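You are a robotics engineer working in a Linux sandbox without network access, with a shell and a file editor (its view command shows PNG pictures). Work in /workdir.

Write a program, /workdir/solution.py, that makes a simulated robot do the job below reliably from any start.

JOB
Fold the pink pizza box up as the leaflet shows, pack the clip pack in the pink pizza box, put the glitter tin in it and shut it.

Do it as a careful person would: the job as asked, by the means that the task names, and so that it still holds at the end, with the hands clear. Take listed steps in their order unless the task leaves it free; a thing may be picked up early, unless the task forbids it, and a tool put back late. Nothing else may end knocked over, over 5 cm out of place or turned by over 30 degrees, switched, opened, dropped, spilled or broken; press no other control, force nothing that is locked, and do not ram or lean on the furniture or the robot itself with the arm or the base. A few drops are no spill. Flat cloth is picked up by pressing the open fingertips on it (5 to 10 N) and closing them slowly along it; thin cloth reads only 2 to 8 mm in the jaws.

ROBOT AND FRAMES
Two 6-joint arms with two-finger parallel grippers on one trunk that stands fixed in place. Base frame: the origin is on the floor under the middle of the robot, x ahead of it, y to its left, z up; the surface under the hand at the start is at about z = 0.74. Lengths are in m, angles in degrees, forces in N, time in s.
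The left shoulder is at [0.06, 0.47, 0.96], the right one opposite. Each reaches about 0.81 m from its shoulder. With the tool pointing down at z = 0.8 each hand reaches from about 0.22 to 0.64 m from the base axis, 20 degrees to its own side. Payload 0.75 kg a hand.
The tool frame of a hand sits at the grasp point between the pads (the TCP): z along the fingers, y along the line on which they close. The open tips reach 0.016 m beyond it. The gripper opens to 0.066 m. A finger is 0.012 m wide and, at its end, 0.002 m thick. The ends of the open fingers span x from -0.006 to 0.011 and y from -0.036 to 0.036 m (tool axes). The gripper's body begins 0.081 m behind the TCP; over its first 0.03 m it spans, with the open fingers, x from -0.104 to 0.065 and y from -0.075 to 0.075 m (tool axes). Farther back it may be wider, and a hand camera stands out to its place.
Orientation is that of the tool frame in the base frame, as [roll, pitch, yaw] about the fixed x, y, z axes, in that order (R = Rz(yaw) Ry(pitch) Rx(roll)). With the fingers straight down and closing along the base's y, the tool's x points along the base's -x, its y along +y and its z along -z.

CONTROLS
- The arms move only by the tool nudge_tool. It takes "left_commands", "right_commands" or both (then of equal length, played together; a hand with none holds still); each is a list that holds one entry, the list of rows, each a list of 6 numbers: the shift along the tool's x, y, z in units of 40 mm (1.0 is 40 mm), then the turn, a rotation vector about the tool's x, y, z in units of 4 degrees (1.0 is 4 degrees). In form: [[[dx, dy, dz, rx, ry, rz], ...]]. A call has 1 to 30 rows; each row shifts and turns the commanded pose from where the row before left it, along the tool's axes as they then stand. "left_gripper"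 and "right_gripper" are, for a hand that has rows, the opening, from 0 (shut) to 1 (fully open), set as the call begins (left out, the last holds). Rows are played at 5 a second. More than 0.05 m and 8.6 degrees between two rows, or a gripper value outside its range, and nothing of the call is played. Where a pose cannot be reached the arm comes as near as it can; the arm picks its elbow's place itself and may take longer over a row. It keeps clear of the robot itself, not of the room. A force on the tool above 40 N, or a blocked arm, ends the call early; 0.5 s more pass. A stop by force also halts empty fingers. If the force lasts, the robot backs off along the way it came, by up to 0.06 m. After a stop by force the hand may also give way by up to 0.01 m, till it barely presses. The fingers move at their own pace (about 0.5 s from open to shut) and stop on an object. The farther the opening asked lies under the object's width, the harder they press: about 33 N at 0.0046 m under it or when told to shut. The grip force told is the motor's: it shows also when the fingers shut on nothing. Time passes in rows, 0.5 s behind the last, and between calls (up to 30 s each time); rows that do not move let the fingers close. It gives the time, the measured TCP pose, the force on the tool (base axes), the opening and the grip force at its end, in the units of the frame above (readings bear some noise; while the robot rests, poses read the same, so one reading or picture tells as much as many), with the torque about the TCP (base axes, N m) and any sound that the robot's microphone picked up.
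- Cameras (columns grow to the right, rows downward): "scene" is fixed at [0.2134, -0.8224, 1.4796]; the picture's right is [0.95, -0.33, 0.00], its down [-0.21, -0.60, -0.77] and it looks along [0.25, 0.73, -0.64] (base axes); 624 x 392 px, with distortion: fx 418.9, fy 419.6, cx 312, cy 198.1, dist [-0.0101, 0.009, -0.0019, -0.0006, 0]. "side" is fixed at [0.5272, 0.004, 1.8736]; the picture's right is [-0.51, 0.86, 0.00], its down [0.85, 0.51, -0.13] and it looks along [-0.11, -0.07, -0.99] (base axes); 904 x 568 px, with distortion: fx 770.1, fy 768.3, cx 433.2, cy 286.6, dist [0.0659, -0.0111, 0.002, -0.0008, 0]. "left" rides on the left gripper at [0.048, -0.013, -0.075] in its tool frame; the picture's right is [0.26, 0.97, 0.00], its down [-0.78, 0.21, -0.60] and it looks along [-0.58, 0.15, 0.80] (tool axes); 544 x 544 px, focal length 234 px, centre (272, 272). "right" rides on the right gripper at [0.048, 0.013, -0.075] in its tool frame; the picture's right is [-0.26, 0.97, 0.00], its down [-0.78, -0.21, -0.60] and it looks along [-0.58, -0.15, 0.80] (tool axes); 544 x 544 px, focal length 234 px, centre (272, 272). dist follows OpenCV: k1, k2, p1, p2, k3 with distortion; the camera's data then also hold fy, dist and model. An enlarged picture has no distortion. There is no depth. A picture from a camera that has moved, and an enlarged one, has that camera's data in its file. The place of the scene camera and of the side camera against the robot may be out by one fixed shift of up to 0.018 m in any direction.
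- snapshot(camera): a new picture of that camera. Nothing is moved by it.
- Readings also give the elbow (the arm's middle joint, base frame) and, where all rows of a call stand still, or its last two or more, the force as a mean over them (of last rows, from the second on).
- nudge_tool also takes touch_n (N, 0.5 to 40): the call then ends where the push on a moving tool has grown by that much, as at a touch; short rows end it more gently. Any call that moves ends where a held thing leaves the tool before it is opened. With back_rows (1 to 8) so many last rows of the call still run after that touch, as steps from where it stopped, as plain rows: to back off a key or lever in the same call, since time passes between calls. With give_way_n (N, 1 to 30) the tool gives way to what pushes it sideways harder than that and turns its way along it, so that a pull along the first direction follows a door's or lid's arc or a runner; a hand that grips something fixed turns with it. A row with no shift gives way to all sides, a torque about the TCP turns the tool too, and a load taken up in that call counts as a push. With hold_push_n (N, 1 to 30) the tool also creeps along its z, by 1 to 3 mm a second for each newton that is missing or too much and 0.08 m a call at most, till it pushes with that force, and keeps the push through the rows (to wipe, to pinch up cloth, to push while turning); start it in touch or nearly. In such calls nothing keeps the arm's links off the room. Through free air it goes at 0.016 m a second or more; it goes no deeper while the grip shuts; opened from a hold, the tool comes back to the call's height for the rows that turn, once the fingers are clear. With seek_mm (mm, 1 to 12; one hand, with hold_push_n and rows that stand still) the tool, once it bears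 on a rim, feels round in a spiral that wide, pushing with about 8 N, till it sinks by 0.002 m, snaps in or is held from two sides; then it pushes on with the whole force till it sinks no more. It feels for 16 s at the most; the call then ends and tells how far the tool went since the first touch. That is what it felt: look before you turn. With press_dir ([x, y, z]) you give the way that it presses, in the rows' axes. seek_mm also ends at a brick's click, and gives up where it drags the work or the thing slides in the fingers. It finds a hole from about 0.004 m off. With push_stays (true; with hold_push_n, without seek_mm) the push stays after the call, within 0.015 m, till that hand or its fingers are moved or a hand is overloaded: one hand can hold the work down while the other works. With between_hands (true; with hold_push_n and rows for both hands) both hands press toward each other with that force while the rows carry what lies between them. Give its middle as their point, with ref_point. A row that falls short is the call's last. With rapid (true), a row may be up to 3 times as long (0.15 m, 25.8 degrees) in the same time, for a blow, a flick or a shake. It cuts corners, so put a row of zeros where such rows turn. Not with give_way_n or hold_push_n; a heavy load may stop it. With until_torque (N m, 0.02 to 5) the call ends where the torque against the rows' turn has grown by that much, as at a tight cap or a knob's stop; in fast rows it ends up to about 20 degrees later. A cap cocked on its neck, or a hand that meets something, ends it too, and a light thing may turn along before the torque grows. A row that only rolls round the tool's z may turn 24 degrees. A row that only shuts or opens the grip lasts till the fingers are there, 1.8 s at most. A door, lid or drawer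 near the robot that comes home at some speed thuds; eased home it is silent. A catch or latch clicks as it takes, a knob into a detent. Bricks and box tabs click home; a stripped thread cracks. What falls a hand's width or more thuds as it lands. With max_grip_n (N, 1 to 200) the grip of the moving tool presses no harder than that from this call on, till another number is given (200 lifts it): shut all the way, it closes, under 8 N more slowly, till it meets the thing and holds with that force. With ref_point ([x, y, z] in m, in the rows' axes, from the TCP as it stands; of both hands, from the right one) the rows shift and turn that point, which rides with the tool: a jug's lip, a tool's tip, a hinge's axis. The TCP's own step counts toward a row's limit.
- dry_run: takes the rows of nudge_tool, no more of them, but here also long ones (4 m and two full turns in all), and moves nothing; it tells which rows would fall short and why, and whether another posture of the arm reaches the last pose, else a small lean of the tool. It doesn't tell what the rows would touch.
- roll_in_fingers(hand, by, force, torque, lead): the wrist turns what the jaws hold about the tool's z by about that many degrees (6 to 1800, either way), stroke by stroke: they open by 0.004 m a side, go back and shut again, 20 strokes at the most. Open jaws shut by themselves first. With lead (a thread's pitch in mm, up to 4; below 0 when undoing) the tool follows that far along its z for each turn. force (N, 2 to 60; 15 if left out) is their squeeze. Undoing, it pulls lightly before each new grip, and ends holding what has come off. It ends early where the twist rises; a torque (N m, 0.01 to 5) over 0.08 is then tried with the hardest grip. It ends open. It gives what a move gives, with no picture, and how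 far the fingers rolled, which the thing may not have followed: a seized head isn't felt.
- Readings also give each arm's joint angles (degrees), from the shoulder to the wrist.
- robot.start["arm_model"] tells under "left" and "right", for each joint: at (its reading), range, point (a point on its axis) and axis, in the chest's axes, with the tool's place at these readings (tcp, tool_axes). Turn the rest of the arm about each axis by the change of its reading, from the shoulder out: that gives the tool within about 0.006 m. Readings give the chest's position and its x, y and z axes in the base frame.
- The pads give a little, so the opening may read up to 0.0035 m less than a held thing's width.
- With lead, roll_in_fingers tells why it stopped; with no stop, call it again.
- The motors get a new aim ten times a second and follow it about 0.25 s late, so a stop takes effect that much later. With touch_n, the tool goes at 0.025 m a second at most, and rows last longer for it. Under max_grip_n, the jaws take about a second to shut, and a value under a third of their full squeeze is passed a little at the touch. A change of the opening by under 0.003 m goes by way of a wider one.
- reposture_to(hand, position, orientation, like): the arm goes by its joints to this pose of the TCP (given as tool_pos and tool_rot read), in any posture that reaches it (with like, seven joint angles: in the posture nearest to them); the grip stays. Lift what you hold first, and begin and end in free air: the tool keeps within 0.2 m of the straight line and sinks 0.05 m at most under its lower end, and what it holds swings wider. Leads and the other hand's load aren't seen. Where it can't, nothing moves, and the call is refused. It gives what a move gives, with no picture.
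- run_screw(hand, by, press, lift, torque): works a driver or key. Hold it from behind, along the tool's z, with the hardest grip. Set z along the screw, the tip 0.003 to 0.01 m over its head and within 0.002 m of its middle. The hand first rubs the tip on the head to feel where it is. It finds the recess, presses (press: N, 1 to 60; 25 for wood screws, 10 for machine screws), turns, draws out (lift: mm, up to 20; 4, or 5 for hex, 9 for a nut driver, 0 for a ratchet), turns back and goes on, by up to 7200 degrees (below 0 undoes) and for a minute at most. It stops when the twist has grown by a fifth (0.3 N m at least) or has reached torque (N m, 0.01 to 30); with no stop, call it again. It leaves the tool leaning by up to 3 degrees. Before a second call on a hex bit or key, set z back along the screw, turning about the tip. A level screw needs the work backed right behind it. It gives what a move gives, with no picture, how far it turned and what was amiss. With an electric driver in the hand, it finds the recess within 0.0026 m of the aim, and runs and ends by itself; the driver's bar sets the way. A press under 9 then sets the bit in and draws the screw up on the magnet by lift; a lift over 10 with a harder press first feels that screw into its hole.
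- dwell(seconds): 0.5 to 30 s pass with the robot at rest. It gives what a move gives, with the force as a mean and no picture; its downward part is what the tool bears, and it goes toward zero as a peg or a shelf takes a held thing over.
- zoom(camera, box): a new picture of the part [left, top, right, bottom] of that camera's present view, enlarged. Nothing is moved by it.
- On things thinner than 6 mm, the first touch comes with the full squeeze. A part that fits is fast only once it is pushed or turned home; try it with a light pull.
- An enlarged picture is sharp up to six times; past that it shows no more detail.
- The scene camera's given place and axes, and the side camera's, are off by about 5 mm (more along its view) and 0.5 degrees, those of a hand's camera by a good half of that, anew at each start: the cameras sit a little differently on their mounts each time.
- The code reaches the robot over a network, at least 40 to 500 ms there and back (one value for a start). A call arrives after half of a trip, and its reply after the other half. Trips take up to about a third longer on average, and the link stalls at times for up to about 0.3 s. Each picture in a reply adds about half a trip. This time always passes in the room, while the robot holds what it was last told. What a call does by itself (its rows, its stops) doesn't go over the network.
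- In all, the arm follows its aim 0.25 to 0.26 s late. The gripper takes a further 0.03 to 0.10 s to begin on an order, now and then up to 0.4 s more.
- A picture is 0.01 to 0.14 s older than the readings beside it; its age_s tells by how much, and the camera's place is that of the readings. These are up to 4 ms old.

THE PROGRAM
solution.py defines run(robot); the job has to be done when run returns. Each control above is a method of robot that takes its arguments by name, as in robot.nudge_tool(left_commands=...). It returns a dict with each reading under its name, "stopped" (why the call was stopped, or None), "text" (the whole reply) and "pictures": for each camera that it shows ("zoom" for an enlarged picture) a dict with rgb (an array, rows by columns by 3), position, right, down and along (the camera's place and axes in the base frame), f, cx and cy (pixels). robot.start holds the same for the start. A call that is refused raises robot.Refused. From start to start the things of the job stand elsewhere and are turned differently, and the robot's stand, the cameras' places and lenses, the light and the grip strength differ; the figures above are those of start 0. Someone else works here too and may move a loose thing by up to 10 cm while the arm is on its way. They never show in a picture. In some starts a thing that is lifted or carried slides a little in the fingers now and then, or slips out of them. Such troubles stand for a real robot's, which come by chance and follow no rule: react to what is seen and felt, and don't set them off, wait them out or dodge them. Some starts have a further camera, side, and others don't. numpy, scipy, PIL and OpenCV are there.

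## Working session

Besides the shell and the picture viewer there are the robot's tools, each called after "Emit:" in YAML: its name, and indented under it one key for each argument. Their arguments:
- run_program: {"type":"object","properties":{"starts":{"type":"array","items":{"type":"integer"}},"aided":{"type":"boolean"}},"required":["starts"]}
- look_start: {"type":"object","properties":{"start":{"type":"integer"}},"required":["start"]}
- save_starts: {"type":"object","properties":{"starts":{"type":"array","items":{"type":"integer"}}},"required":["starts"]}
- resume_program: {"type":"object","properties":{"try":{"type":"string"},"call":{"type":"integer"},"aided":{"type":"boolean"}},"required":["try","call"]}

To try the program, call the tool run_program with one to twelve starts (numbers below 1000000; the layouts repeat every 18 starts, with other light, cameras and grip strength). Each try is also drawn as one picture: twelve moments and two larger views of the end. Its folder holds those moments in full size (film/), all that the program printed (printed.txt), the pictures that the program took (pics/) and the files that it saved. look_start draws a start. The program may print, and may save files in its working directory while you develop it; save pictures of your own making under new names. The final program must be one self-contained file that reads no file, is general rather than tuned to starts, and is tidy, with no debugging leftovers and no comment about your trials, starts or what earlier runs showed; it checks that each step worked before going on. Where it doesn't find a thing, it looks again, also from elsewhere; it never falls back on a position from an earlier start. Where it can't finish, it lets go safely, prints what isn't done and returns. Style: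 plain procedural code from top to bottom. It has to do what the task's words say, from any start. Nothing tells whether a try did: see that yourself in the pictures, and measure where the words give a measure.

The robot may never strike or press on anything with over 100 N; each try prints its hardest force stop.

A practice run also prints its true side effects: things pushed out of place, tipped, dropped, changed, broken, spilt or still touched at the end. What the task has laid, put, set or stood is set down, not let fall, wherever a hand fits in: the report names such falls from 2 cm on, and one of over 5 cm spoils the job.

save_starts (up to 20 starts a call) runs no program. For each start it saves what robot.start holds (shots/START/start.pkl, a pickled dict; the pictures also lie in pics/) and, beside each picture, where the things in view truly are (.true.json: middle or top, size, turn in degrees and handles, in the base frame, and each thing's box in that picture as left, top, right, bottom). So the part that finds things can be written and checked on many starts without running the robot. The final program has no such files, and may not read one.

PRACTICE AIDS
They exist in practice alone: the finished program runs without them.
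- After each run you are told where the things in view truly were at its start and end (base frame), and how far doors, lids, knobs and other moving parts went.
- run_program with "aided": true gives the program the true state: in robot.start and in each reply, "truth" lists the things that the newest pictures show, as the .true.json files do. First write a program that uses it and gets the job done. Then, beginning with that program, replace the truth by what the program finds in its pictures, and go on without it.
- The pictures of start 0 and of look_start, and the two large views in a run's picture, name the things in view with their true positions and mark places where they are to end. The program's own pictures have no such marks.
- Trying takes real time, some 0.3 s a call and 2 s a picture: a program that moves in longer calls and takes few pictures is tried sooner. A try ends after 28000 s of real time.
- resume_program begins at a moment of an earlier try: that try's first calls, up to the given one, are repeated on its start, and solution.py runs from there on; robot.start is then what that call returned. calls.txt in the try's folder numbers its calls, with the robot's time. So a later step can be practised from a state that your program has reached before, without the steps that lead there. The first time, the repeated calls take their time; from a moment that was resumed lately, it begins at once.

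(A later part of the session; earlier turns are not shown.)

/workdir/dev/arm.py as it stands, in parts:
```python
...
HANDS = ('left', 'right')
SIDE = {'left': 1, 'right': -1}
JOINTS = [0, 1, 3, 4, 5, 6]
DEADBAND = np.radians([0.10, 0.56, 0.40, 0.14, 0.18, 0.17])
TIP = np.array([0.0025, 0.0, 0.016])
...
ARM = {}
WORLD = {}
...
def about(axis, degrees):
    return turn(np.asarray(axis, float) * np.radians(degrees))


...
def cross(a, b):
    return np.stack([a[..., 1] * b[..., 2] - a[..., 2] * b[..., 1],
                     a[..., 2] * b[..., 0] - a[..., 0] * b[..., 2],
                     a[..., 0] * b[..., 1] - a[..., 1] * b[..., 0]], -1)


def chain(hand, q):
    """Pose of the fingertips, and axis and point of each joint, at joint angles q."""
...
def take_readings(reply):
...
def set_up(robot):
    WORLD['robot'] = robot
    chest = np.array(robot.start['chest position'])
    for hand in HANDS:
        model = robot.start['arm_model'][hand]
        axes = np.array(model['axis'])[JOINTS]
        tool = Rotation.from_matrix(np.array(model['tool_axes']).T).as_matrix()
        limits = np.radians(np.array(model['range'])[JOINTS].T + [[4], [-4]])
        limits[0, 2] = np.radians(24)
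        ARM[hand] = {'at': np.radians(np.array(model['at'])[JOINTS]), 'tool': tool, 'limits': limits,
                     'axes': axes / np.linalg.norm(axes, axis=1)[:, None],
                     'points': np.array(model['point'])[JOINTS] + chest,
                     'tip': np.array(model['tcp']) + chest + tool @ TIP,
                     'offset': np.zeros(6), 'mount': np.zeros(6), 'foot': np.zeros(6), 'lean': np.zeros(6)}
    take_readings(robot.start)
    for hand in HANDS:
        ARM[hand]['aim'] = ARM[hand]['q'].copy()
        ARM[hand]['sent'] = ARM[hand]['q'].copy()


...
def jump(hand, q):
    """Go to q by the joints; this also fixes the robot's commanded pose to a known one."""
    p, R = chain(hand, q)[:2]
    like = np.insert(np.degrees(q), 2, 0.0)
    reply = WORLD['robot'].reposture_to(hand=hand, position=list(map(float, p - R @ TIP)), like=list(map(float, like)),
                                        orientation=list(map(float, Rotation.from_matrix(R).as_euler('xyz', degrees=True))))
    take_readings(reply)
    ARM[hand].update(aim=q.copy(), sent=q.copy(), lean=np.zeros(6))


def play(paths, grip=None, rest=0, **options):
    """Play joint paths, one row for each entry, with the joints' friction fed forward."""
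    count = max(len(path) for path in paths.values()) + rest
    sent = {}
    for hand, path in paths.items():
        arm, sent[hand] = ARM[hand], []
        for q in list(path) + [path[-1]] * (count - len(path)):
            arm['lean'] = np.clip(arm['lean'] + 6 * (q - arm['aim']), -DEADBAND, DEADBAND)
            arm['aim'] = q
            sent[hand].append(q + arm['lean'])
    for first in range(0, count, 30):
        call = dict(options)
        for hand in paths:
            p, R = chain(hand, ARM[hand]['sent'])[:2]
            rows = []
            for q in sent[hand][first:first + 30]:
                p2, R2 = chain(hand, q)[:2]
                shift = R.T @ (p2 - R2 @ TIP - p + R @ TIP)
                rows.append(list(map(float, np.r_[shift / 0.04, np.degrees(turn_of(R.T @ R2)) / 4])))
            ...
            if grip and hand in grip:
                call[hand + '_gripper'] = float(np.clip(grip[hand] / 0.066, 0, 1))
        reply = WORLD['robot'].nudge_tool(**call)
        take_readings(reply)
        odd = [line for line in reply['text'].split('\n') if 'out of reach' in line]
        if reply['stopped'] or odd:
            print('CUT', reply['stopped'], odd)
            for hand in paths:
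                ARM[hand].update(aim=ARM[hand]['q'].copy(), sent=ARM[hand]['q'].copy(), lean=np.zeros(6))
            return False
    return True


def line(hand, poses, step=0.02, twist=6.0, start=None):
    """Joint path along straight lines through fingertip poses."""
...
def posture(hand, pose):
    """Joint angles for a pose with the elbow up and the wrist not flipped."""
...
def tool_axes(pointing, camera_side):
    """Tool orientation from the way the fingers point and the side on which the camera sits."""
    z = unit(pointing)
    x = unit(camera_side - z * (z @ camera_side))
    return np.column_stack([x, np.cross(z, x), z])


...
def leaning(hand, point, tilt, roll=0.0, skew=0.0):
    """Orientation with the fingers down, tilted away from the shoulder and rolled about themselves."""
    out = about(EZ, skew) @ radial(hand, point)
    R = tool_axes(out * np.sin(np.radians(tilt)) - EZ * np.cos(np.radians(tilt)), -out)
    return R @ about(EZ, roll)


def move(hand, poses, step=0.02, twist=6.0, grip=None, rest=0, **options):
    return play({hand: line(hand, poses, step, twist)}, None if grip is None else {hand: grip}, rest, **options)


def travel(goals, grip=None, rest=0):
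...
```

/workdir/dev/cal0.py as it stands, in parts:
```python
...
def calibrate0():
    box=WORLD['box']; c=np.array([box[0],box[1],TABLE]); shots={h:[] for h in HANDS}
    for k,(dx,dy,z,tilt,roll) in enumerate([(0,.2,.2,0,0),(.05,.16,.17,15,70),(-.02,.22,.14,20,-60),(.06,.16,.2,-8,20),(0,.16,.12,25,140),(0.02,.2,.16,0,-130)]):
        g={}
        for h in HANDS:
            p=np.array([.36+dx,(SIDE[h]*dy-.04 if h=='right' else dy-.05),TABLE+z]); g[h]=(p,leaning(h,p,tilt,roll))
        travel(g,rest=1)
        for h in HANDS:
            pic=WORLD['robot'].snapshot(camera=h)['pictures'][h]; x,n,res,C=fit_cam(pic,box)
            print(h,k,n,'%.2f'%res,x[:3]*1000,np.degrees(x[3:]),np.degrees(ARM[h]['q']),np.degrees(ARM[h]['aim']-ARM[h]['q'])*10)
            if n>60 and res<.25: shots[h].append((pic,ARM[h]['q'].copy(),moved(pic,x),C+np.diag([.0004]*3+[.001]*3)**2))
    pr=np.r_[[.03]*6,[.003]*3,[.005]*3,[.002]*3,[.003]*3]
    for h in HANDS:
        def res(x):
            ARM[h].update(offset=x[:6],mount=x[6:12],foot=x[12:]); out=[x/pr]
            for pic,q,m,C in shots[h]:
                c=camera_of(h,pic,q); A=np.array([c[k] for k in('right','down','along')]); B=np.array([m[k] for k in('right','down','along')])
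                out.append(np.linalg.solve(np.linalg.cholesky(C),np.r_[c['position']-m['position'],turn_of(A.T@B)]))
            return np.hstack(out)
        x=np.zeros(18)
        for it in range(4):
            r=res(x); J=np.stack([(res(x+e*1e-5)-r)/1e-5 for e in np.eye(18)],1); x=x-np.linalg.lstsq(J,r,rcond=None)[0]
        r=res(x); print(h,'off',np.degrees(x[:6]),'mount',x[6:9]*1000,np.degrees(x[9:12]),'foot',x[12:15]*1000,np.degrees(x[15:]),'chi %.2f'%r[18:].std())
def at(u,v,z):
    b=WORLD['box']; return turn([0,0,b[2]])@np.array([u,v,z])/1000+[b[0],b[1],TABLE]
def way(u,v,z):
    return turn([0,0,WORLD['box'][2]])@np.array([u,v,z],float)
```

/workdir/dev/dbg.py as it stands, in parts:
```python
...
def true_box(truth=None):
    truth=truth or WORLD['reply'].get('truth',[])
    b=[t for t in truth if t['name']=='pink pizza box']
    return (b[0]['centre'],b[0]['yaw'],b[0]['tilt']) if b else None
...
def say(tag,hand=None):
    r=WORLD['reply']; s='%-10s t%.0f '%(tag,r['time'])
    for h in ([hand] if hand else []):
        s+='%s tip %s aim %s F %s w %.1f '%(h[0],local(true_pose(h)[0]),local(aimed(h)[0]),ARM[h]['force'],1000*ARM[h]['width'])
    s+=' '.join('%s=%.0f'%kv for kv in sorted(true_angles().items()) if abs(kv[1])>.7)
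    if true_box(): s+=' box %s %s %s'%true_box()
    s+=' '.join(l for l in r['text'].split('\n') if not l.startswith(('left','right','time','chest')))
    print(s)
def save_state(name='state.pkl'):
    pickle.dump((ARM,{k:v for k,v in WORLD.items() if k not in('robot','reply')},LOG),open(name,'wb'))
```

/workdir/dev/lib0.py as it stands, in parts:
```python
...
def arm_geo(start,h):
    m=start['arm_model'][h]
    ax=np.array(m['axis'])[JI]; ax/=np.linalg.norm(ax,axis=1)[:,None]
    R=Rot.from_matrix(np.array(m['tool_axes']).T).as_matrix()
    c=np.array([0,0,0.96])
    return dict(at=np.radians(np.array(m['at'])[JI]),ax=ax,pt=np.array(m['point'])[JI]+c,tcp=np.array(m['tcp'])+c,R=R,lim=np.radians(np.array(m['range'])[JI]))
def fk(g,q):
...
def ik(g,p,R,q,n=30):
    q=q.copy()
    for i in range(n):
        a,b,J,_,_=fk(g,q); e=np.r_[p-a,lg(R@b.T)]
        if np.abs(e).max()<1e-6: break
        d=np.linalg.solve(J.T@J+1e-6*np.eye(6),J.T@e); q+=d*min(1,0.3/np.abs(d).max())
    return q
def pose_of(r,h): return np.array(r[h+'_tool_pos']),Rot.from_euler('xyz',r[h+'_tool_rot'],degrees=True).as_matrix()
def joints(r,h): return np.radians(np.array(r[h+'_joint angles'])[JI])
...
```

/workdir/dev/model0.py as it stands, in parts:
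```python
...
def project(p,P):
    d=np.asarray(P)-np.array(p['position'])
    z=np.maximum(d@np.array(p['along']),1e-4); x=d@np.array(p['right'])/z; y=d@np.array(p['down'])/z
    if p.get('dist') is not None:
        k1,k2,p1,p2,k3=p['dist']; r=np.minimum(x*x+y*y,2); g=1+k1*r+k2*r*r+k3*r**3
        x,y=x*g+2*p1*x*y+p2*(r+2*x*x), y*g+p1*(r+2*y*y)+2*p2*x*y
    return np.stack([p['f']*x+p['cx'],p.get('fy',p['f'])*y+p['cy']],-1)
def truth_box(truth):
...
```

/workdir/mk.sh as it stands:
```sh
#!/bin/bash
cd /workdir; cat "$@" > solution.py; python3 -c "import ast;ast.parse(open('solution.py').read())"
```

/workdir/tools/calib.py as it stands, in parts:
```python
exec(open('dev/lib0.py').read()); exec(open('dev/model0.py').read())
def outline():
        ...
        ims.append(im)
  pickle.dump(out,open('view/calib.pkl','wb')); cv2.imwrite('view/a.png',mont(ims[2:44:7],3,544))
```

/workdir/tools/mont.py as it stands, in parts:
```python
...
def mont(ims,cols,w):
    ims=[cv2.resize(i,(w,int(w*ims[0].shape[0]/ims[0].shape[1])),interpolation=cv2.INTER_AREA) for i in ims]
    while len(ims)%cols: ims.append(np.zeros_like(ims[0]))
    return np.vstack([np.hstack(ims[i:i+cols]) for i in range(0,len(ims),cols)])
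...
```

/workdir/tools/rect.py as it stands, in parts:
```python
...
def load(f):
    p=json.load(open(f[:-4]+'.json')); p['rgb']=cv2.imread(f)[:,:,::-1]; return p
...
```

Emit:
run_program:
  starts: [17]
  aided: true

```text
start 17: the program ran to its end; ended at 78 s after 50 calls; force stops 2, the hardest at 42 N; side effects: none; picture: runs/006_start17/film.png
truly, at the start (base frame, m): pink pizza box middle [0.391, -0.077, 0.741], turned 179.0 degrees; clip pack middle [0.44, 0.299, 0.754], turned -63.0 degrees; pink pizza box inside top [0.391, -0.079, 0.743], turned 179.0 degrees; glitter tin middle [0.325, 0.251, 0.754], turned -77.0 degrees; pink pizza box right side middle [0.265, -0.076, 0.741], turned to 0.0 degrees (shut 90.0, open 0.0); pink pizza box front wall middle [0.392, 0.054, 0.741], turned to -0.0 degrees (shut 90.0, open 0.0); pink pizza box right front ear middle [0.266, 0.056, 0.741], turned to -0.0 degrees (shut 90.0, open 0.0); pink pizza box back wall middle [0.39, -0.208, 0.741], turned to -0.0 degrees (shut 90.0, open 0.0); pink pizza box wall top middle [0.392, 0.082, 0.741], turned to -0.0 degrees (shut 90.0, open 0.0); pink pizza box right back ear middle [0.264, -0.207, 0.741], turned to 0.0 degrees (shut 90.0, open 0.0); pink pizza box left side middle [0.517, -0.078, 0.741], turned to 0.0 degrees (shut 90.0, open 0.0); pink pizza box inner wall middle [0.392, 0.109, 0.741], turned to 0.0 degrees (shut 90.0, open 0.0); goods tray middle [0.39, 0.278, 0.745], turned -67.0 degrees; pink pizza box left front ear middle [0.518, 0.054, 0.741], turned to -0.0 degrees (shut 90.0, open 0.0); pink pizza box left back ear middle [0.516, -0.209, 0.741], turned to 0.0 degrees (shut 90.0, open 0.0); pink pizza box lid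 middle [0.389, -0.334, 0.741], turned to 0.0 degrees (shut 90.0, open 0.0)
truly, at the end (base frame, m): pink pizza box middle [0.397, -0.071, 0.741], turned 180.0 degrees; clip pack middle [0.44, 0.299, 0.754], turned -63.0 degrees; pink pizza box inside top [0.397, -0.073, 0.743], turned 180.0 degrees; glitter tin middle [0.325, 0.251, 0.754], turned -77.0 degrees; pink pizza box back wall middle [0.397, -0.202, 0.741], turned to -0.0 degrees (shut 90.0, open 0.0); pink pizza box right side middle [0.271, -0.071, 0.742], turned to 0.2 degrees (shut 90.0, open 0.0); pink pizza box right back ear middle [0.271, -0.202, 0.742], turned to 0.3 degrees (shut 90.0, open 0.0); pink pizza box left side middle [0.523, -0.071, 0.742], turned to 0.3 degrees (shut 90.0, open 0.0); pink pizza box left back ear middle [0.523, -0.202, 0.742], turned to 0.6 degrees (shut 90.0, open 0.0); pink pizza box front wall middle [0.397, 0.06, 0.742], turned to 0.1 degrees (shut 90.0, open 0.0); pink pizza box lid middle [0.397, -0.328, 0.741], turned to 0.0 degrees (shut 90.0, open 0.0); pink pizza box wall top middle [0.397, 0.088, 0.742], turned to -0.0 degrees (shut 90.0, open 0.0); pink pizza box right front ear middle [0.271, 0.061, 0.742], turned to 0.0 degrees (shut 90.0, open 0.0); pink pizza box left front ear middle [0.523, 0.061, 0.742], turned to 0.0 degrees (shut 90.0, open 0.0); pink pizza box right lid wing middle [0.281, -0.332, 0.742], turned to 0.0 degrees (shut 90.0, open 0.0); goods tray middle [0.39, 0.278, 0.745], turned -67.0 degrees
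truly, parts that move: pink pizza box right side turns from 90 (shut) to 0 (open) degrees: 0 at the start, 0 to 0.2 on the way, 0.2 at the end; pink pizza box front wall turns from 90 (shut) to 0 (open) degrees: -0 at the start, -0 to 0.2 on the way, 0.1 at the end; pink pizza box right front ear turns from 90 (shut) to 0 (open) degrees: -0 at the start, -0 to -0 on the way, 0 at the end; pink pizza box back wall turns from 90 (shut) to 0 (open) degrees: -0 at the start, -0 to 0.1 on the way, -0 at the end; pink pizza box wall top turns from 90 (shut) to 0 (open) degrees: -0 at the start, -0 to -0 on the way, -0 at the end; pink pizza box right back ear turns from 90 (shut) to 0 (open) degrees: 0 at the start, 0 to 0.3 on the way, 0.3 at the end; pink pizza box left side turns from 90 (shut) to 0 (open) degrees: 0 at the start, 0 to 0.3 on the way, 0.3 at the end; pink pizza box inner wall turns from 90 (shut) to 0 (open) degrees: 0 at the start, 0 to 0 on the way, -0 at the end
  5.6] aim [ -0. -40.   3.] F [-6.7 -8.4 21.8] w 0.1  box [0.395, -0.072, 0.741] 179.0 0
CUT stopped in row 3 (right hand): the force on the tool passed its limit at 40 N (the readings are from after the stop); the commanded pose is now the measured one []
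z          t65 r tip [ -0.5 -39.4   6.2] aim [ -0.5 -39.4   6.2] F [-10.8 -10.1  31.7] w 0.1  box [0.396, -0.072, 0.741] 179.0 0stops so far: 1, the hardest at 40 N stopped in row 3 (right hand): the force on the tool passed its limit at 40 N (the readings are from after the stop); the commanded pose is now the measured one
z          t66 r tip [  4.4 -34.6   5.8] aim [ -0. -40.  -5.] F [-5.7 -6.3 18.3] w 0.1  box [0.401, -0.067, 0.741] 179.0 0stops so far: 1, the hardest at 40 N
z          t68 r tip [  5.7 -33.4   5.6] aim [ -0. -40. -10.] F [-8.1 -8.  23.4] w 0.1  box [0.402, -0.066, 0.741] 179.0 0stops so far: 1, the hardest at 40 N
z          t69 r tip [ 10.  -28.2   5.9] aim [ -0. -40. -20.] F [-10.  -10.3  31.7] w 0.1  box [0.406, -0.061, 0.741] 179.0 0stops so far: 1, the hardest at 40 N
CUT stopped in row 3 (right hand): the force on the tool passed its limit at 42 N (the readings are from after the stop); the commanded pose is now the measured one []
z          t70 r tip [ 14.  -23.4   6. ] aim [ 14.  -23.4   6. ] F [ -9.3 -10.1  36.4] w 0.1  box [0.411, -0.056, 0.741] 179.0 0stops so far: 2, the hardest at 42 N stopped in row 3 (right hand): the force on the tool passed its limit at 42 N (the readings are from after the stop); the commanded pose is now the measured one
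z          t71 r tip [ 10.1 -28.3   6.3] aim [ -0. -40. -10.] F [ 4.7  5.4 13.4] w 0.1  box [0.407, -0.06, 0.741] 179.0 0stops so far: 2, the hardest at 42 N
z          t73 r tip [  2.8 -36.5   6. ] aim [ -0. -40.   0.] F [3.2 3.5 4.2] w 0.1  box [0.399, -0.068, 0.741] 180.0 0stops so far: 2, the hardest at 42 N
z          t74 r tip [  1.9 -37.8   6.1] aim [ -0. -40.   3.] F [2.2 3.  2.2] w 0.1  box [0.398, -0.07, 0.741] 180.0 0stops so far: 2, the hardest at 42 N
z          t75 r tip [  0.3 -39.8   5.9] aim [ -0. -40.   6.] F [2.5 2.9 0.3] w 0.1  box [0.397, -0.071, 0.741] 180.0 0stops so far: 2, the hardest at 42 N
z          t76 r tip [ -1.  -41.7   6. ] aim [ -0. -40.  10.] F [ 2.1  2.  -2.1] w 0.1  box [0.397, -0.071, 0.741] 180.0 0stops so far: 2, the hardest at 42 N
z          t78 r tip [ -1.2 -42.3  15.8] aim [ -0. -40.  20.] F [ 1.6  2.  -2.5] w 0.1  box [0.397, -0.071, 0.741] 180.0 0stops so far: 2, the hardest at 42 N
```

```bash
cd /workdir; d=$(ls -d runs/* | tail -1); cut -c1-200 $d/printed.txt | head -18
```

```text
[ 1.  -6.9  0.4 -1.  -1.5 -1.8]
[ -0.7 -14.9  -0.    1.   -0.1  -0.9]
left 0 201 0.07 [-1.3  2.6  4.8] [0.2 2.  2.8] [46.7 18.8 86.1  0.1 76.5 -0.2] [ 1.4 -7.1 -4.9 -1.  -1.   1.1]
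right 0 243 0.11 [-6.5 -1.   0.3] [ 0.4 -0.8  1.2] [ 37.4   7.8 101.7  -0.   71.9  -0.1] [ 0.8 -7.9 -3.2  0.  -2.9  1. ]
left 1 310 0.12 [0.1 8.4 1. ] [-0.2  2.3  2.9] [ 46.2  22.2  88.6  -0.5  55.9 -69.6] [-0.4 -9.5 -4.9  3.9 -2.1 -0.9]
right 1 150 0.09 [-3.6  4.6  1.7] [-0.  -0.8  1.1] [ 37.2  11.7 104.4   0.3  50.7  69.5] [ 0.6 -9.3 -4.5 -1.3 -2.8 -0.3]
left 2 88 0.04 [1.9 0.5 2.8] [-0.1  2.2  3.2] [ 46.6   6.7 119.    0.1  35.6  59.8] [-0.3 -8.4 -5.8  1.6  0.7 -4. ]
right 2 225 0.09 [-2.7 -5.  -0.5] [ 0.2 -0.9  1.2] [ 37.3  -3.5 131.6  -0.   33.  -60.3] [ 0.5 -6.2 -5.  -3.3  0.8  9.6]
left 3 249 0.07 [0.1 4.5 5.2] [0.3 1.9 2.5] [ 45.2  41.6  48.8  -0.1  98.5 -19.9] [-0.7 -6.4 -9.1  0.6  6.4 -0.9]
right 3 141 0.09 [-5.3  2.2  0.3] [ 0.3 -0.5  1.2] [36.8 27.2 73.7  0.1 88.4 19.9] [-0.4 -8.6 -5.7 -1.   1.9 -0.6]
left 4 144 0.09 [ 5.5  9.9 -0.6] [-0.   2.2  3.2] [  50.4   16.3  111.9   -0.3   28.5 -139.9] [  0.9 -12.8  -1.9   0.   -3.    3.9]
right 4 157 0.07 [0.  4.4 3.8] [-0.3 -0.9  1. ] [ 41.6   5.9 126.7   0.9  23.6 139. ] [ 1.3 -8.3 -3.2 -4.8 -1.3  3.4]
left 5 86 0.09 [6.6 3.2 2.3] [0.  1.8 2.9] [ 44.9  23.1  87.6   0.1  70.6 130. ] [ -1.8 -10.1  -2.   -0.3  -0.7  -2.8]
right 5 127 0.09 [ 3.1 -2.7  1. ] [ 0.4 -0.4  1.2] [  36.1   12.7  103.3   -0.2   65.3 -129.5] [-0.8 -8.1 -3.8  1.8 -1.1 -2.5]
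left off [-0.7 -0.1  0.   1.3  1.5  1.8] mount [ 2.1 -1.6 -2.3] [ 0.  0. -0.] foot [3.3 0.2 0. ] [-0.1  0.   0. ] chi 0.42
right off [-0.  -0.2  0.4  0.1 -0.8 -1.2] mount [ 4.6  3.1 -0.7] [ 0.  -0.2 -0. ] foot [-1.2  0.6  0.6] [-0.1 -0.1 -0. ] chi 0.56
z          t60 r tip [ -5.4 -44.9   9.9] aim [ -0. -40.  20.] F [ 0.7 -0.   0.8] w 0.1  box [0.391, -0.077, 0.741] 179.0 0
z          t62 r tip [ -4.3 -43.8   5.7] aim [ -0. -40.  10.] F [-3.9 -4.4 13. ] w 0.1  box [0.392, -0.076, 0.741] 179.0 0
```

```bash
cd /workdir; cat > tools/fing.py <<'E'
exec(open('dev/arm.py').read()); exec(open('dev/model0.py').read())
import pickle,sys; sys.path.insert(0,'tools'); from mont import mont
A,W,L=pickle.load(open('runs/006_start17/fingers.pkl','rb')); ims=[]
for k in (0,2,4,1,3,5):
    pic,(p,R)=L[k]; S=2.6 if k%2==0 else 6
    side=R[:,1] if k<4 else R[:,0]
    a=(np.arange(600)-300)/S/1000; b=(np.arange(600)-540)/S/1000
    P=p+a[None,:,None]*side+b[:,None,None]*R[:,2]; m=project(pic,P).astype(np.float32)
    im=cv2.remap(pic['rgb'][:,:,::-1].copy(),m[...,0],m[...,1],cv2.INTER_CUBIC); im=(255*(im/255.)**.6).astype(np.uint8)
    st=20 if k%2==0 else 10
    for t in range(-200,201,st):
        x=int(300+t*S); y=int(540+t*S); cv2.line(im,(x,580),(x,600),(0,0,255),1); cv2.putText(im,str(t),(x-10,575),0,.4,(0,0,255),1); cv2.line(im,(0,y),(20,y),(0,0,255),1); cv2.putText(im,str(t),(22,y+4),0,.4,(0,0,255),1)
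    ims.append(im)
cv2.imwrite('view/a.png',mont(ims,3,600))
E
python3 tools/fing.py
```

```text
(no output)
```

View /workdir/view/a.png

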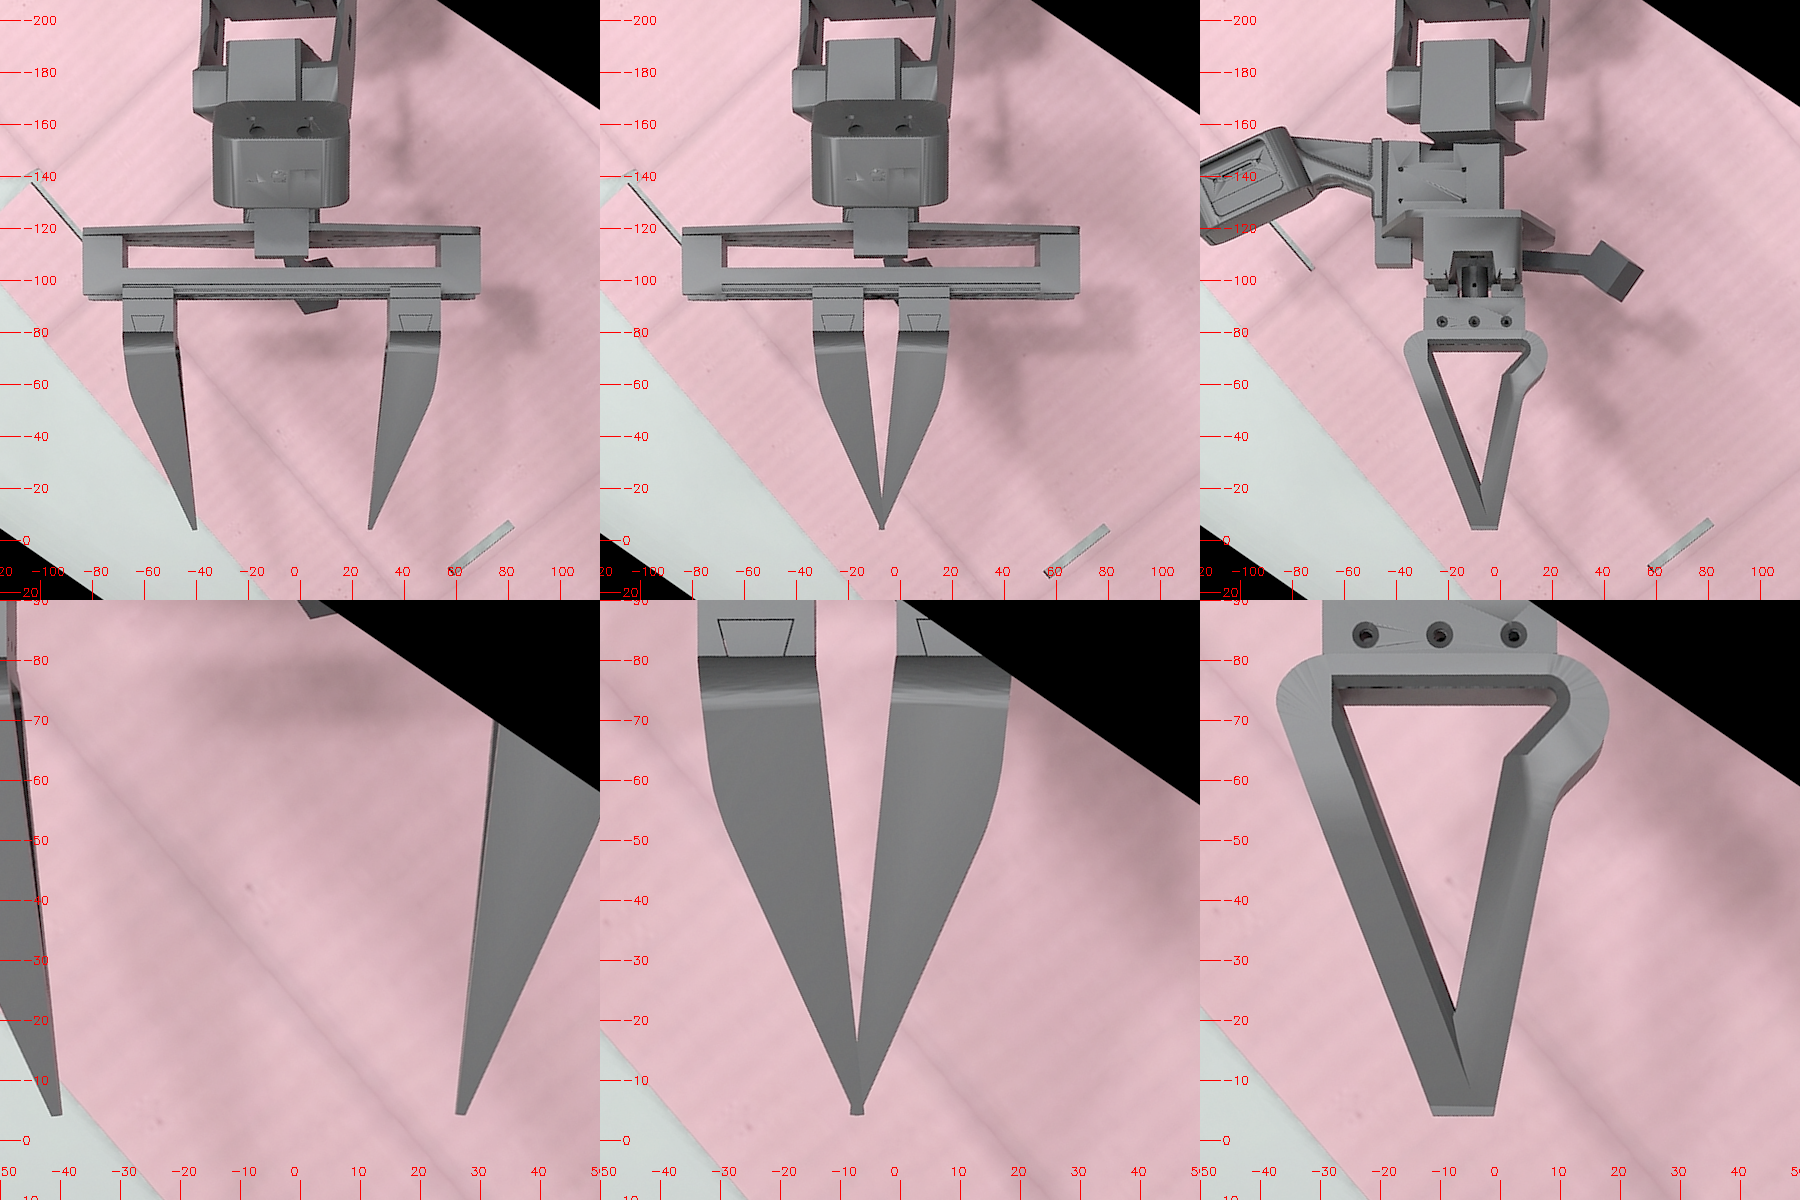

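```bash
cd /workdir
cat > tools/servo3.py <<'E'
import sys; sys.path.insert(0,'dev')
from lib0 import *
np.set_printoptions(precision=2)
for run in ['005_start17','005_start15']:
    log=pickle.load(open(f'runs/{run}/log.pkl','rb')); st=log[0]['r']
    h='right'
    g=arm_geo(st,h); E=[];G=[];M=[];F=[]; qm=None
    for i,e in enumerate(log[68:]):
        r=e['r']; q=joints(r,h); p,R=pose_of(r,h)
        if 'right hand out' in r['text']: break
        q2=ik(g,p,R,q); qc=ik(g,*e['cmd'][h],q)
        a,b,J,A,P=fk(g,q)
        ms=[(.8,(P[1]+P[2])/2,2),(.7,(P[2]+P[4])/2,3),(.9,P[4]+(a-P[4])*.35,6)]
        tau=np.array([sum(m*A[j]@np.cross(x-P[j],[0,0,-9.8]) for m,x,k in ms if j<k) for j in range(6)])
        if qm is not None: E.append(np.degrees(qc-q2)); G.append(tau);M.append(np.degrees(q2-qm)); F.append(e['tag']=='far')
        qm=q2
    E,G,M,F=map(np.array,(E,G,M,F))
    for j in (1,2,4):
        big=np.abs(M[:,j])>.7; s=np.sign(M[big,j]); t=G[big,j]-G[:,j].mean()
        A=np.c_[s,np.ones(big.sum()),t,s*t,s*F[big]]; c=np.linalg.lstsq(A,E[big,j],rcond=None)[0]
        print(run,j,'tau %.1f+-%.1f'%(G[:,j].mean(),G[:,j].std()),'[s,1,t,s*t,s*far]',c,'res %.2f'%(A@c-E[big,j]).std())
    if run.endswith('17'):
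        o=np.argsort(M[:,1]); print(np.c_[M[o,1],E[o,1],G[o,1]].T)
E
python3 tools/servo3.py
```

```text
005_start17 1 tau 6.3+-1.3 [s,1,t,s*t,s*far] [ 0.7  -0.2  -0.13  0.1   0.01] res 0.12
005_start17 2 tau 3.0+-0.3 [s,1,t,s*t,s*far] [ 0.39 -0.03 -0.04 -0.03  0.  ] res 0.16
005_start17 4 tau -0.0+-0.1 [s,1,t,s*t,s*far] [ 0.24 -0.04  0.09 -0.46 -0.1 ] res 0.18
[[-34.58 -27.03 -25.39 -23.07 -20.9   -9.6   -3.66  -2.38  -1.74  -1.37  -1.23  -1.11  -0.99  -0.93  -0.81  -0.43  -0.43  -0.41  -0.16  -0.05  -0.03  -0.02  -0.01
    0.     0.     0.01   0.02   0.02   0.03   0.06   0.33   0.37   0.4    0.56   0.89   0.9    0.92   1.02   1.05   1.3    1.42   1.44   1.45   1.76   2.71   5.96
    9.19  10.31  13.26  13.8   20.78  21.57  23.01  26.59  39.99]
 [ -0.68  -0.58  -0.97  -0.85  -0.8   -0.57  -0.47  -0.57  -0.94  -1.25  -1.06  -0.51  -0.74  -0.81  -0.48  -0.88  -0.68  -0.58  -0.51  -0.44  -0.17   0.51   0.16
   -0.13  -0.11   0.71  -0.34   0.09  -0.34   0.5    0.36   0.39   0.55   0.66   0.55   0.54   0.64   0.25   0.37   0.37   0.61   0.54   0.56   0.4    0.55   0.45
    0.67   0.55   0.43   0.32   0.36   0.49   0.54   0.62   0.5 ]
 [  4.66   4.09   5.66   6.14   6.08   5.43   5.36   5.1    5.5    7.31   6.19   4.61   6.06   5.87   5.25   6.21   6.01   5.38   4.07   6.05   4.69   6.15   6.78
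    3.15   8.51   5.39   7.31   6.     8.49   5.6    8.04   7.66   6.82   5.81   5.76   7.59   5.55   8.14   8.35   4.23   5.73   8.24   6.28   6.48   5.68   6.03
    5.4    6.78   8.14   7.47   6.33   8.48   7.99   7.55   6.14]]
005_start15 1 tau 6.8+-1.2 [s,1,t,s*t,s*far] [ 0.7  -0.19 -0.08  0.01 -0.17] res 0.37
005_start15 2 tau 3.1+-0.3 [s,1,t,s*t,s*far] [ 0.52  0.26  0.25  0.15 -0.16] res 0.39
005_start15 4 tau -0.0+-0.1 [s,1,t,s*t,s*far] [ 0.19 -0.    0.49  0.09  0.03] res 0.32
```

```bash
cd /workdir; python3 - <<'E'
s=open('dev/arm.py').read()
s=s.replace("DEADBAND = np.radians([0.10, 0.56, 0.40, 0.14, 0.18, 0.17])","DEADBAND = np.radians([0.10, 0.07, 0.38, 0.14, 0.17, 0.15])\nSTIFFNESS = np.array([200.0, 280.0, 240.0, 25.0, 45.0, 25.0])")
s=s.replace("'lean': np.zeros(6)}","'lean': np.zeros(6),\n                     'bias': np.zeros(6), 'push': np.zeros(3)}")
s=s.replace('''def play(paths, grip=None, rest=0, **options):
    """Play joint paths, one row for each entry, with the joints' friction fed forward."""''','''def order_for(hand, q, push):
    """The joint command that brings the arm to q, against its sag and friction, and makes the tips push."""
    arm = ARM[hand]
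    p, _, axes, points = chain(hand, q)
    masses = ((0.8, (points[1] + points[2]) / 2, 2), (0.7, (points[2] + points[4]) / 2, 3),
              (0.9, 0.65 * points[4] + 0.35 * p, 3))
    weight = np.zeros(6)
    for mass, centre, joints in masses:
        weight[1:joints] += cross(axes, centre - points)[1:joints, 2] * mass * -9.8
    load = cross(axes, p - points) @ push
    band = DEADBAND + np.radians([0, 0.095 * abs(weight[1] + 0.5 * load[1]), 0, 0, 0, 0])
    arm['lean'] = np.clip(arm['lean'] + 6 * (q - arm['aim']) / band, -1, 1)
    arm['aim'] = q
    return q + arm['lean'] * band - np.radians(0.13) * weight + load / STIFFNESS + arm['bias']


def play(paths, grip=None, rest=0, push=None, **options):
    """Play joint paths, one row for each entry; push gives the force that the tips exert at the end."""''')
s=s.replace('''        for q in list(path) + [path[-1]] * (count - len(path)):
            arm['lean'] = np.clip(arm['lean'] + 6 * (q - arm['aim']), -DEADBAND, DEADBAND)
            arm['aim'] = q
            sent[hand].append(q + arm['lean'])
''','''        forces = np.array((push or {}).get(hand, arm['push']), float)
        if forces.ndim == 1:
            forces = np.linspace(arm['push'], forces, len(path) + 1)[1:]
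        for k in np.minimum(np.arange(count), len(path) - 1):
            sent[hand].append(order_for(hand, path[k], forces[k]))
        arm['push'] = forces[-1]
''')
s=s.replace('''def move(hand, poses, step=0.02, twist=6.0, grip=None, rest=0, **options):
    return play({hand: line(hand, poses, step, twist)}, None if grip is None else {hand: grip}, rest, **options)
''','''def move(hand, poses, step=0.02, twist=6.0, grip=None, rest=0, push=None, **options):
    return play({hand: line(hand, poses, step, twist)}, None if grip is None else {hand: grip}, rest,
                None if push is None else {hand: push}, **options)


def trim(hand):
    """After a move in free air, take what the joints missed into the next commands."""
    arm = ARM[hand]
    arm['bias'] = arm['bias'] + 0.6 * np.clip(arm['aim'] - arm['q'], -0.02, 0.02) * (np.abs(arm['lean']) > 0.9)
''')
s=s.replace("Rotation.from_matrix(R).as_euler('xyz', degrees=True))))\n    take_readings(reply)\n    ARM[hand].update(aim=q.copy(), sent=q.copy(), lean=np.zeros(6))","Rotation.from_matrix(R).as_euler('xyz', degrees=True))))\n    take_readings(reply)\n    ARM[hand].update(aim=q.copy(), sent=q.copy(), lean=np.zeros(6), bias=np.zeros(6), push=np.zeros(3))")
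s=s.replace("sent=ARM[hand]['q'].copy(), lean=np.zeros(6))","sent=ARM[hand]['q'].copy(), lean=np.zeros(6), push=np.zeros(3))")
open('dev/arm.py','w').write(s)
s=open('dev/cal0.py').read()
s=s.replace("print(h,k,n,'%.2f'%res,x[:3]*1000,np.degrees(x[3:]),np.degrees(ARM[h]['q']),np.degrees(ARM[h]['aim']-ARM[h]['q'])*10)","print(h,k,n,'%.2f'%res,np.degrees(ARM[h]['aim']-ARM[h]['q'])*10)")
s+='''
def begin(robot):
    set_up(robot); WORLD['box']=truth_box(robot.start['truth'])
    for h in HANDS:
        p=np.array([.33,SIDE[h]*.2,.98]); jump(h,posture(h,(p,leaning(h,p,0))))
    calibrate0(); save_state()
def tb():
    b=true_box()
    if b: WORLD['box']=np.r_[b[0][:2],np.radians(b[1]+360)%(2*np.pi)-np.pi]
def zoom_at(cam,p,half=60):
    c=project(WORLD['cams'][cam],p); H,W=WORLD['cams'][cam]['rgb'].shape[:2]; c=np.clip(c,half,[W-half,H-half])
    r=WORLD['robot'].zoom(camera=cam,box=[int(c[0]-half),int(c[1]-half),int(c[0]+half),int(c[1]+half)]); return r
'''
open('dev/cal0.py','w').write(s)
E
cat > dev/e2.py <<'E'
def run(robot):
    begin(robot); WORLD['cams']=robot.start['pictures']
    L,Rr='left','right'
    RL=tool_axes(way(0.3,-.6,-1),way(0,1,0)); RR=tool_axes(way(0,.45,-1),way(0,-1,0))
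    s=1; RR=about(way(0,1,0),s*10)@RR
    def P(r,z): # outer fingertip
        return (at(s*(101.5+r),-50,z)-RR[:,1]*np.sign(RR[:,1]@way(s,0,0))*.033,RR)
    travel({L:(at(0,80,50),RL),Rr:P(62,50)},grip={L:0,Rr:.066})
    move(L,[(at(0,80,15),RL)]); say('L',L); trim(L)
    move(L,[(at(0,80,6),RL)],step=.004); say('L',L)
    move(L,[(at(0,80,5),RL)],push=[0,0,-12]); say('hold',L)
    robot.snapshot(camera='side')
    move(Rr,[P(62,15)]); say('R',Rr); trim(Rr)
    move(Rr,[P(62,2)],step=.004); say('R',Rr)
    move(Rr,[P(60,2)],push=[0,0,-3]); say('R',Rr)
    move(Rr,[P(49,2)],step=.004,push=way(-s*5,0,-1)); say('edge',Rr)
    robot.snapshot(camera='right')
    def arc(a,r): a=np.radians(a); return P(r*np.cos(a),2+r*np.sin(a))
    for a in (5,10,20,30):
        move(Rr,[arc(a,48)],step=.003,push=way(-s*5,0,0)); say('arc%d'%a,Rr)
    robot.snapshot(camera='right')
    move(Rr,[arc(40,45),arc(50,42),arc(60,38)],step=.004,push=[0,0,0]); say('arc60',Rr)
    move(Rr,[arc(20,62)],step=.01); say('rel',Rr)
    for top in (90,110,130,150):
        move(Rr,[arc(a,38) for a in range(50,top+1,10)],step=.007); say('arc%d'%top,Rr)
        if top==110: robot.snapshot(camera='right'); robot.snapshot(camera='left')
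        move(Rr,[arc(a,38) for a in range(top,49,-10)]+[arc(30,60)],step=.01); say('rel',Rr)
        take_readings(robot.dwell(seconds=5)); say('5s')
    take_readings(robot.dwell(seconds=30)); say('30s')
    take_readings(robot.dwell(seconds=30)); say('60s')
    robot.snapshot(camera='side')
E
./mk.sh dev/arm.py dev/model0.py dev/dbg.py dev/cal0.py dev/e2.py
```

```text
(no output)
```

Emit:
run_program:
  starts: [17]
  aided: true

```text
start 17: the program ran to its end; ended at 167 s after 56 calls; force stops 0; side effects: gift box is still touched; picture: runs/007_start17/film.png
truly, at the start (base frame, m): pink pizza box middle [0.391, -0.077, 0.741], turned 179.0 degrees; clip pack middle [0.44, 0.299, 0.754], turned -63.0 degrees; pink pizza box inside top [0.391, -0.079, 0.743], turned 179.0 degrees; glitter tin middle [0.325, 0.251, 0.754], turned -77.0 degrees; pink pizza box right side middle [0.265, -0.076, 0.741], turned to 0.0 degrees (shut 90.0, open 0.0); pink pizza box front wall middle [0.392, 0.054, 0.741], turned to -0.0 degrees (shut 90.0, open 0.0); pink pizza box right front ear middle [0.266, 0.056, 0.741], turned to -0.0 degrees (shut 90.0, open 0.0); pink pizza box back wall middle [0.39, -0.208, 0.741], turned to -0.0 degrees (shut 90.0, open 0.0); pink pizza box wall top middle [0.392, 0.082, 0.741], turned to -0.0 degrees (shut 90.0, open 0.0); pink pizza box right back ear middle [0.264, -0.207, 0.741], turned to 0.0 degrees (shut 90.0, open 0.0); pink pizza box left side middle [0.517, -0.078, 0.741], turned to 0.0 degrees (shut 90.0, open 0.0); pink pizza box inner wall middle [0.392, 0.109, 0.741], turned to 0.0 degrees (shut 90.0, open 0.0); goods tray middle [0.39, 0.278, 0.745], turned -67.0 degrees; pink pizza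 box left front ear middle [0.518, 0.054, 0.741], turned to -0.0 degrees (shut 90.0, open 0.0); pink pizza box left back ear middle [0.516, -0.209, 0.741], turned to 0.0 degrees (shut 90.0, open 0.0); pink pizza box lid middle [0.389, -0.334, 0.741], turned to 0.0 degrees (shut 90.0, open 0.0)
truly, at the end (base frame, m): pink pizza box middle [0.388, -0.079, 0.741], turned 178.0 degrees; clip pack middle [0.44, 0.299, 0.754], turned -63.0 degrees; pink pizza box inside top [0.388, -0.08, 0.743], turned 178.0 degrees; glitter tin middle [0.325, 0.251, 0.754], turned -77.0 degrees; pink pizza box front wall middle [0.392, 0.053, 0.742], turned to 0.0 degrees (shut 90.0, open 0.0); pink pizza box left side middle [0.514, -0.083, 0.742], turned to 0.5 degrees (shut 90.0, open 0.0); pink pizza box wall top middle [0.393, 0.08, 0.742], turned to -0.0 degrees (shut 90.0, open 0.0); pink pizza box left back ear middle [0.509, -0.213, 0.742], turned to -0.0 degrees (shut 90.0, open 0.0); pink pizza box inner wall middle [0.394, 0.108, 0.742], turned to -0.0 degrees (shut 90.0, open 0.0); pink pizza box right front ear middle [0.266, 0.058, 0.742], turned to 0.0 degrees (shut 90.0, open 0.0); pink pizza box left front ear middle [0.518, 0.05, 0.742], turned to -0.0 degrees (shut 90.0, open 0.0); pink pizza box right side middle [0.262, -0.074, 0.741], turned to 0.0 degrees (shut 90.0, open 0.0); pink pizza box back wall middle [0.383, -0.21, 0.741], turned to 0.0 degrees (shut 90.0, open 0.0); box leaflet middle [0.711, -0.04, 0.873], turned -79.0 degrees; pink pizza box left lid wing middle [0.495, -0.343, 0.742], turned to 0.0 degrees (shut 90.0, open 0.0); pink pizza box lid middle [0.379, -0.336, 0.741], turned to -0.0 degrees (shut 90.0, open 0.0)
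truly, parts that move: pink pizza box right side turns from 90 (shut) to 0 (open) degrees: 0 at the start, 0 to 0 on the way, 0 at the end; pink pizza box front wall turns from 90 (shut) to 0 (open) degrees: -0 at the start, -0 to -0 on the way, 0 at the end; pink pizza box right front ear turns from 90 (shut) to 0 (open) degrees: -0 at the start, -0 to -0 on the way, 0 at the end; pink pizza box back wall turns from 90 (shut) to 0 (open) degrees: -0 at the start, -0 to -0 on the way, 0 at the end; pink pizza box wall top turns from 90 (shut) to 0 (open) degrees: -0 at the start, -0 to -0 on the way, -0 at the end; pink pizza box right back ear turns from 90 (shut) to 0 (open) degrees: 0 at the start, 0 to 0 on the way, 0 at the end; pink pizza box left side turns from 90 (shut) to 0 (open) degrees: 0 at the start, 0 to 3.2 on the way, 0.5 at the end; pink pizza box inner wall turns from 90 (shut) to 0 (open) degrees: 0 at the start, 0 to 0 on the way, -0 at the end
x [0.391, -0.077, 0.741] 179.0 0
R          t49 r tip [131.8 -49.8   9.5] aim [131.  -50.    7.7] F [-5.7 -3.8  5.3] w 65.4  box [0.391, -0.077, 0.741] 179.0 0
R          t49 r tip [131.6 -50.5   9.3] aim [129.  -50.    7.7] F [6.5 3.8 0.5] w 66.2  box [0.391, -0.077, 0.741] 179.0 0
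edge       t51 r tip [118.3 -53.8   9.7] aim [118.  -50.    7.7] F [ 8.6  1.9 -0.6] w 66.2  box [0.391, -0.077, 0.741] 179.0 0
arc5       t52 r tip [116.4 -55.2  10.3] aim [116.8 -50.   11.9] F [ 8.7  3.  -3.2] w 66.2  box [0.39, -0.078, 0.741] 179.0 0
arc10      t53 r tip [115.  -56.6  13. ] aim [116.3 -50.   16.1] F [ 8.2  1.9 -3.6] w 66.2 far=3 box [0.389, -0.078, 0.741] 179.0 0
arc20      t54 r tip [102.4 -46.3  20.5] aim [114.1 -50.   24.1] F [ 5.2  0.9 -2.5] w 66.2  box [0.388, -0.078, 0.741] 178.0 0
arc30      t55 r tip [100.3 -47.4  28.7] aim [110.6 -50.   31.7] F [ 4.3  2.3 -2.3] w 66.2  box [0.388, -0.078, 0.741] 178.0 0
arc60      t58 r tip [ 88.3 -50.7  39. ] aim [ 88.  -50.   40.6] F [ 4.4  1.8 -1.6] w 66.2  box [0.388, -0.078, 0.741] 178.0 0
rel        t60 r tip [127.6 -50.6  28.5] aim [127.3 -50.   28.9] F [-3.1 -3.2  0.2] w 66.2  box [0.388, -0.078, 0.741] 178.0 0
arc90      t62 r tip [ 69.  -49.9  45. ] aim [ 69.  -50.   45.7] F [ 3.7  1.9 -2.1] w 66.2  box [0.388, -0.078, 0.741] 178.0 0
rel        t64 r tip [120.4 -49.9  36.6] aim [121.  -50.   37.7] F [-3.6 -2.7  0.5] w 66.2  box [0.388, -0.078, 0.741] 178.0 0
5s         t70  box [0.388, -0.078, 0.741] 178.0 0
arc110     t73 r tip [ 56.2 -49.8  41.8] aim [ 56.  -50.   43.4] F [ 4.4  2.1 -1.1] w 66.2  box [0.388, -0.078, 0.741] 178.0 0
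rel        t76 r tip [120.8 -51.2  36.4] aim [121.  -50.   37.7] F [-4.3 -1.7  1.6] w 66.2  box [0.388, -0.078, 0.741] 178.0 0
5s         t81  box [0.388, -0.078, 0.741] 178.0 0
arc130     t84 r tip [ 45.4 -50.6  35.9] aim [ 44.6 -50.   36.8] F [ 4.1  1.9 -1.4] w 66.2  box [0.388, -0.078, 0.741] 178.0 0
rel        t88 r tip [120.9 -50.6  36.1] aim [121.  -50.   37.7] F [-4.7 -2.2  1.6] w 66.2  box [0.388, -0.078, 0.741] 178.0 0
5s         t93  box [0.388, -0.078, 0.741] 178.0 0
arc150     t96 r tip [ 35.9 -49.8  25. ] aim [ 36.1 -50.   26.7] F [1.5 0.  0.4] w 66.2  box [0.388, -0.078, 0.741] 178.0 0
rel        t100 r tip [121.  -50.5  36.1] aim [121.  -50.   37.7] F [-3.8 -2.7  0.9] w 66.2  box [0.388, -0.078, 0.741] 178.0 0
5s         t106  box [0.388, -0.078, 0.741] 178.0 0
30s        t136  box [0.388, -0.079, 0.741] 178.0 0
60s        t167  box [0.388, -0.079, 0.741] 178.0 0
```

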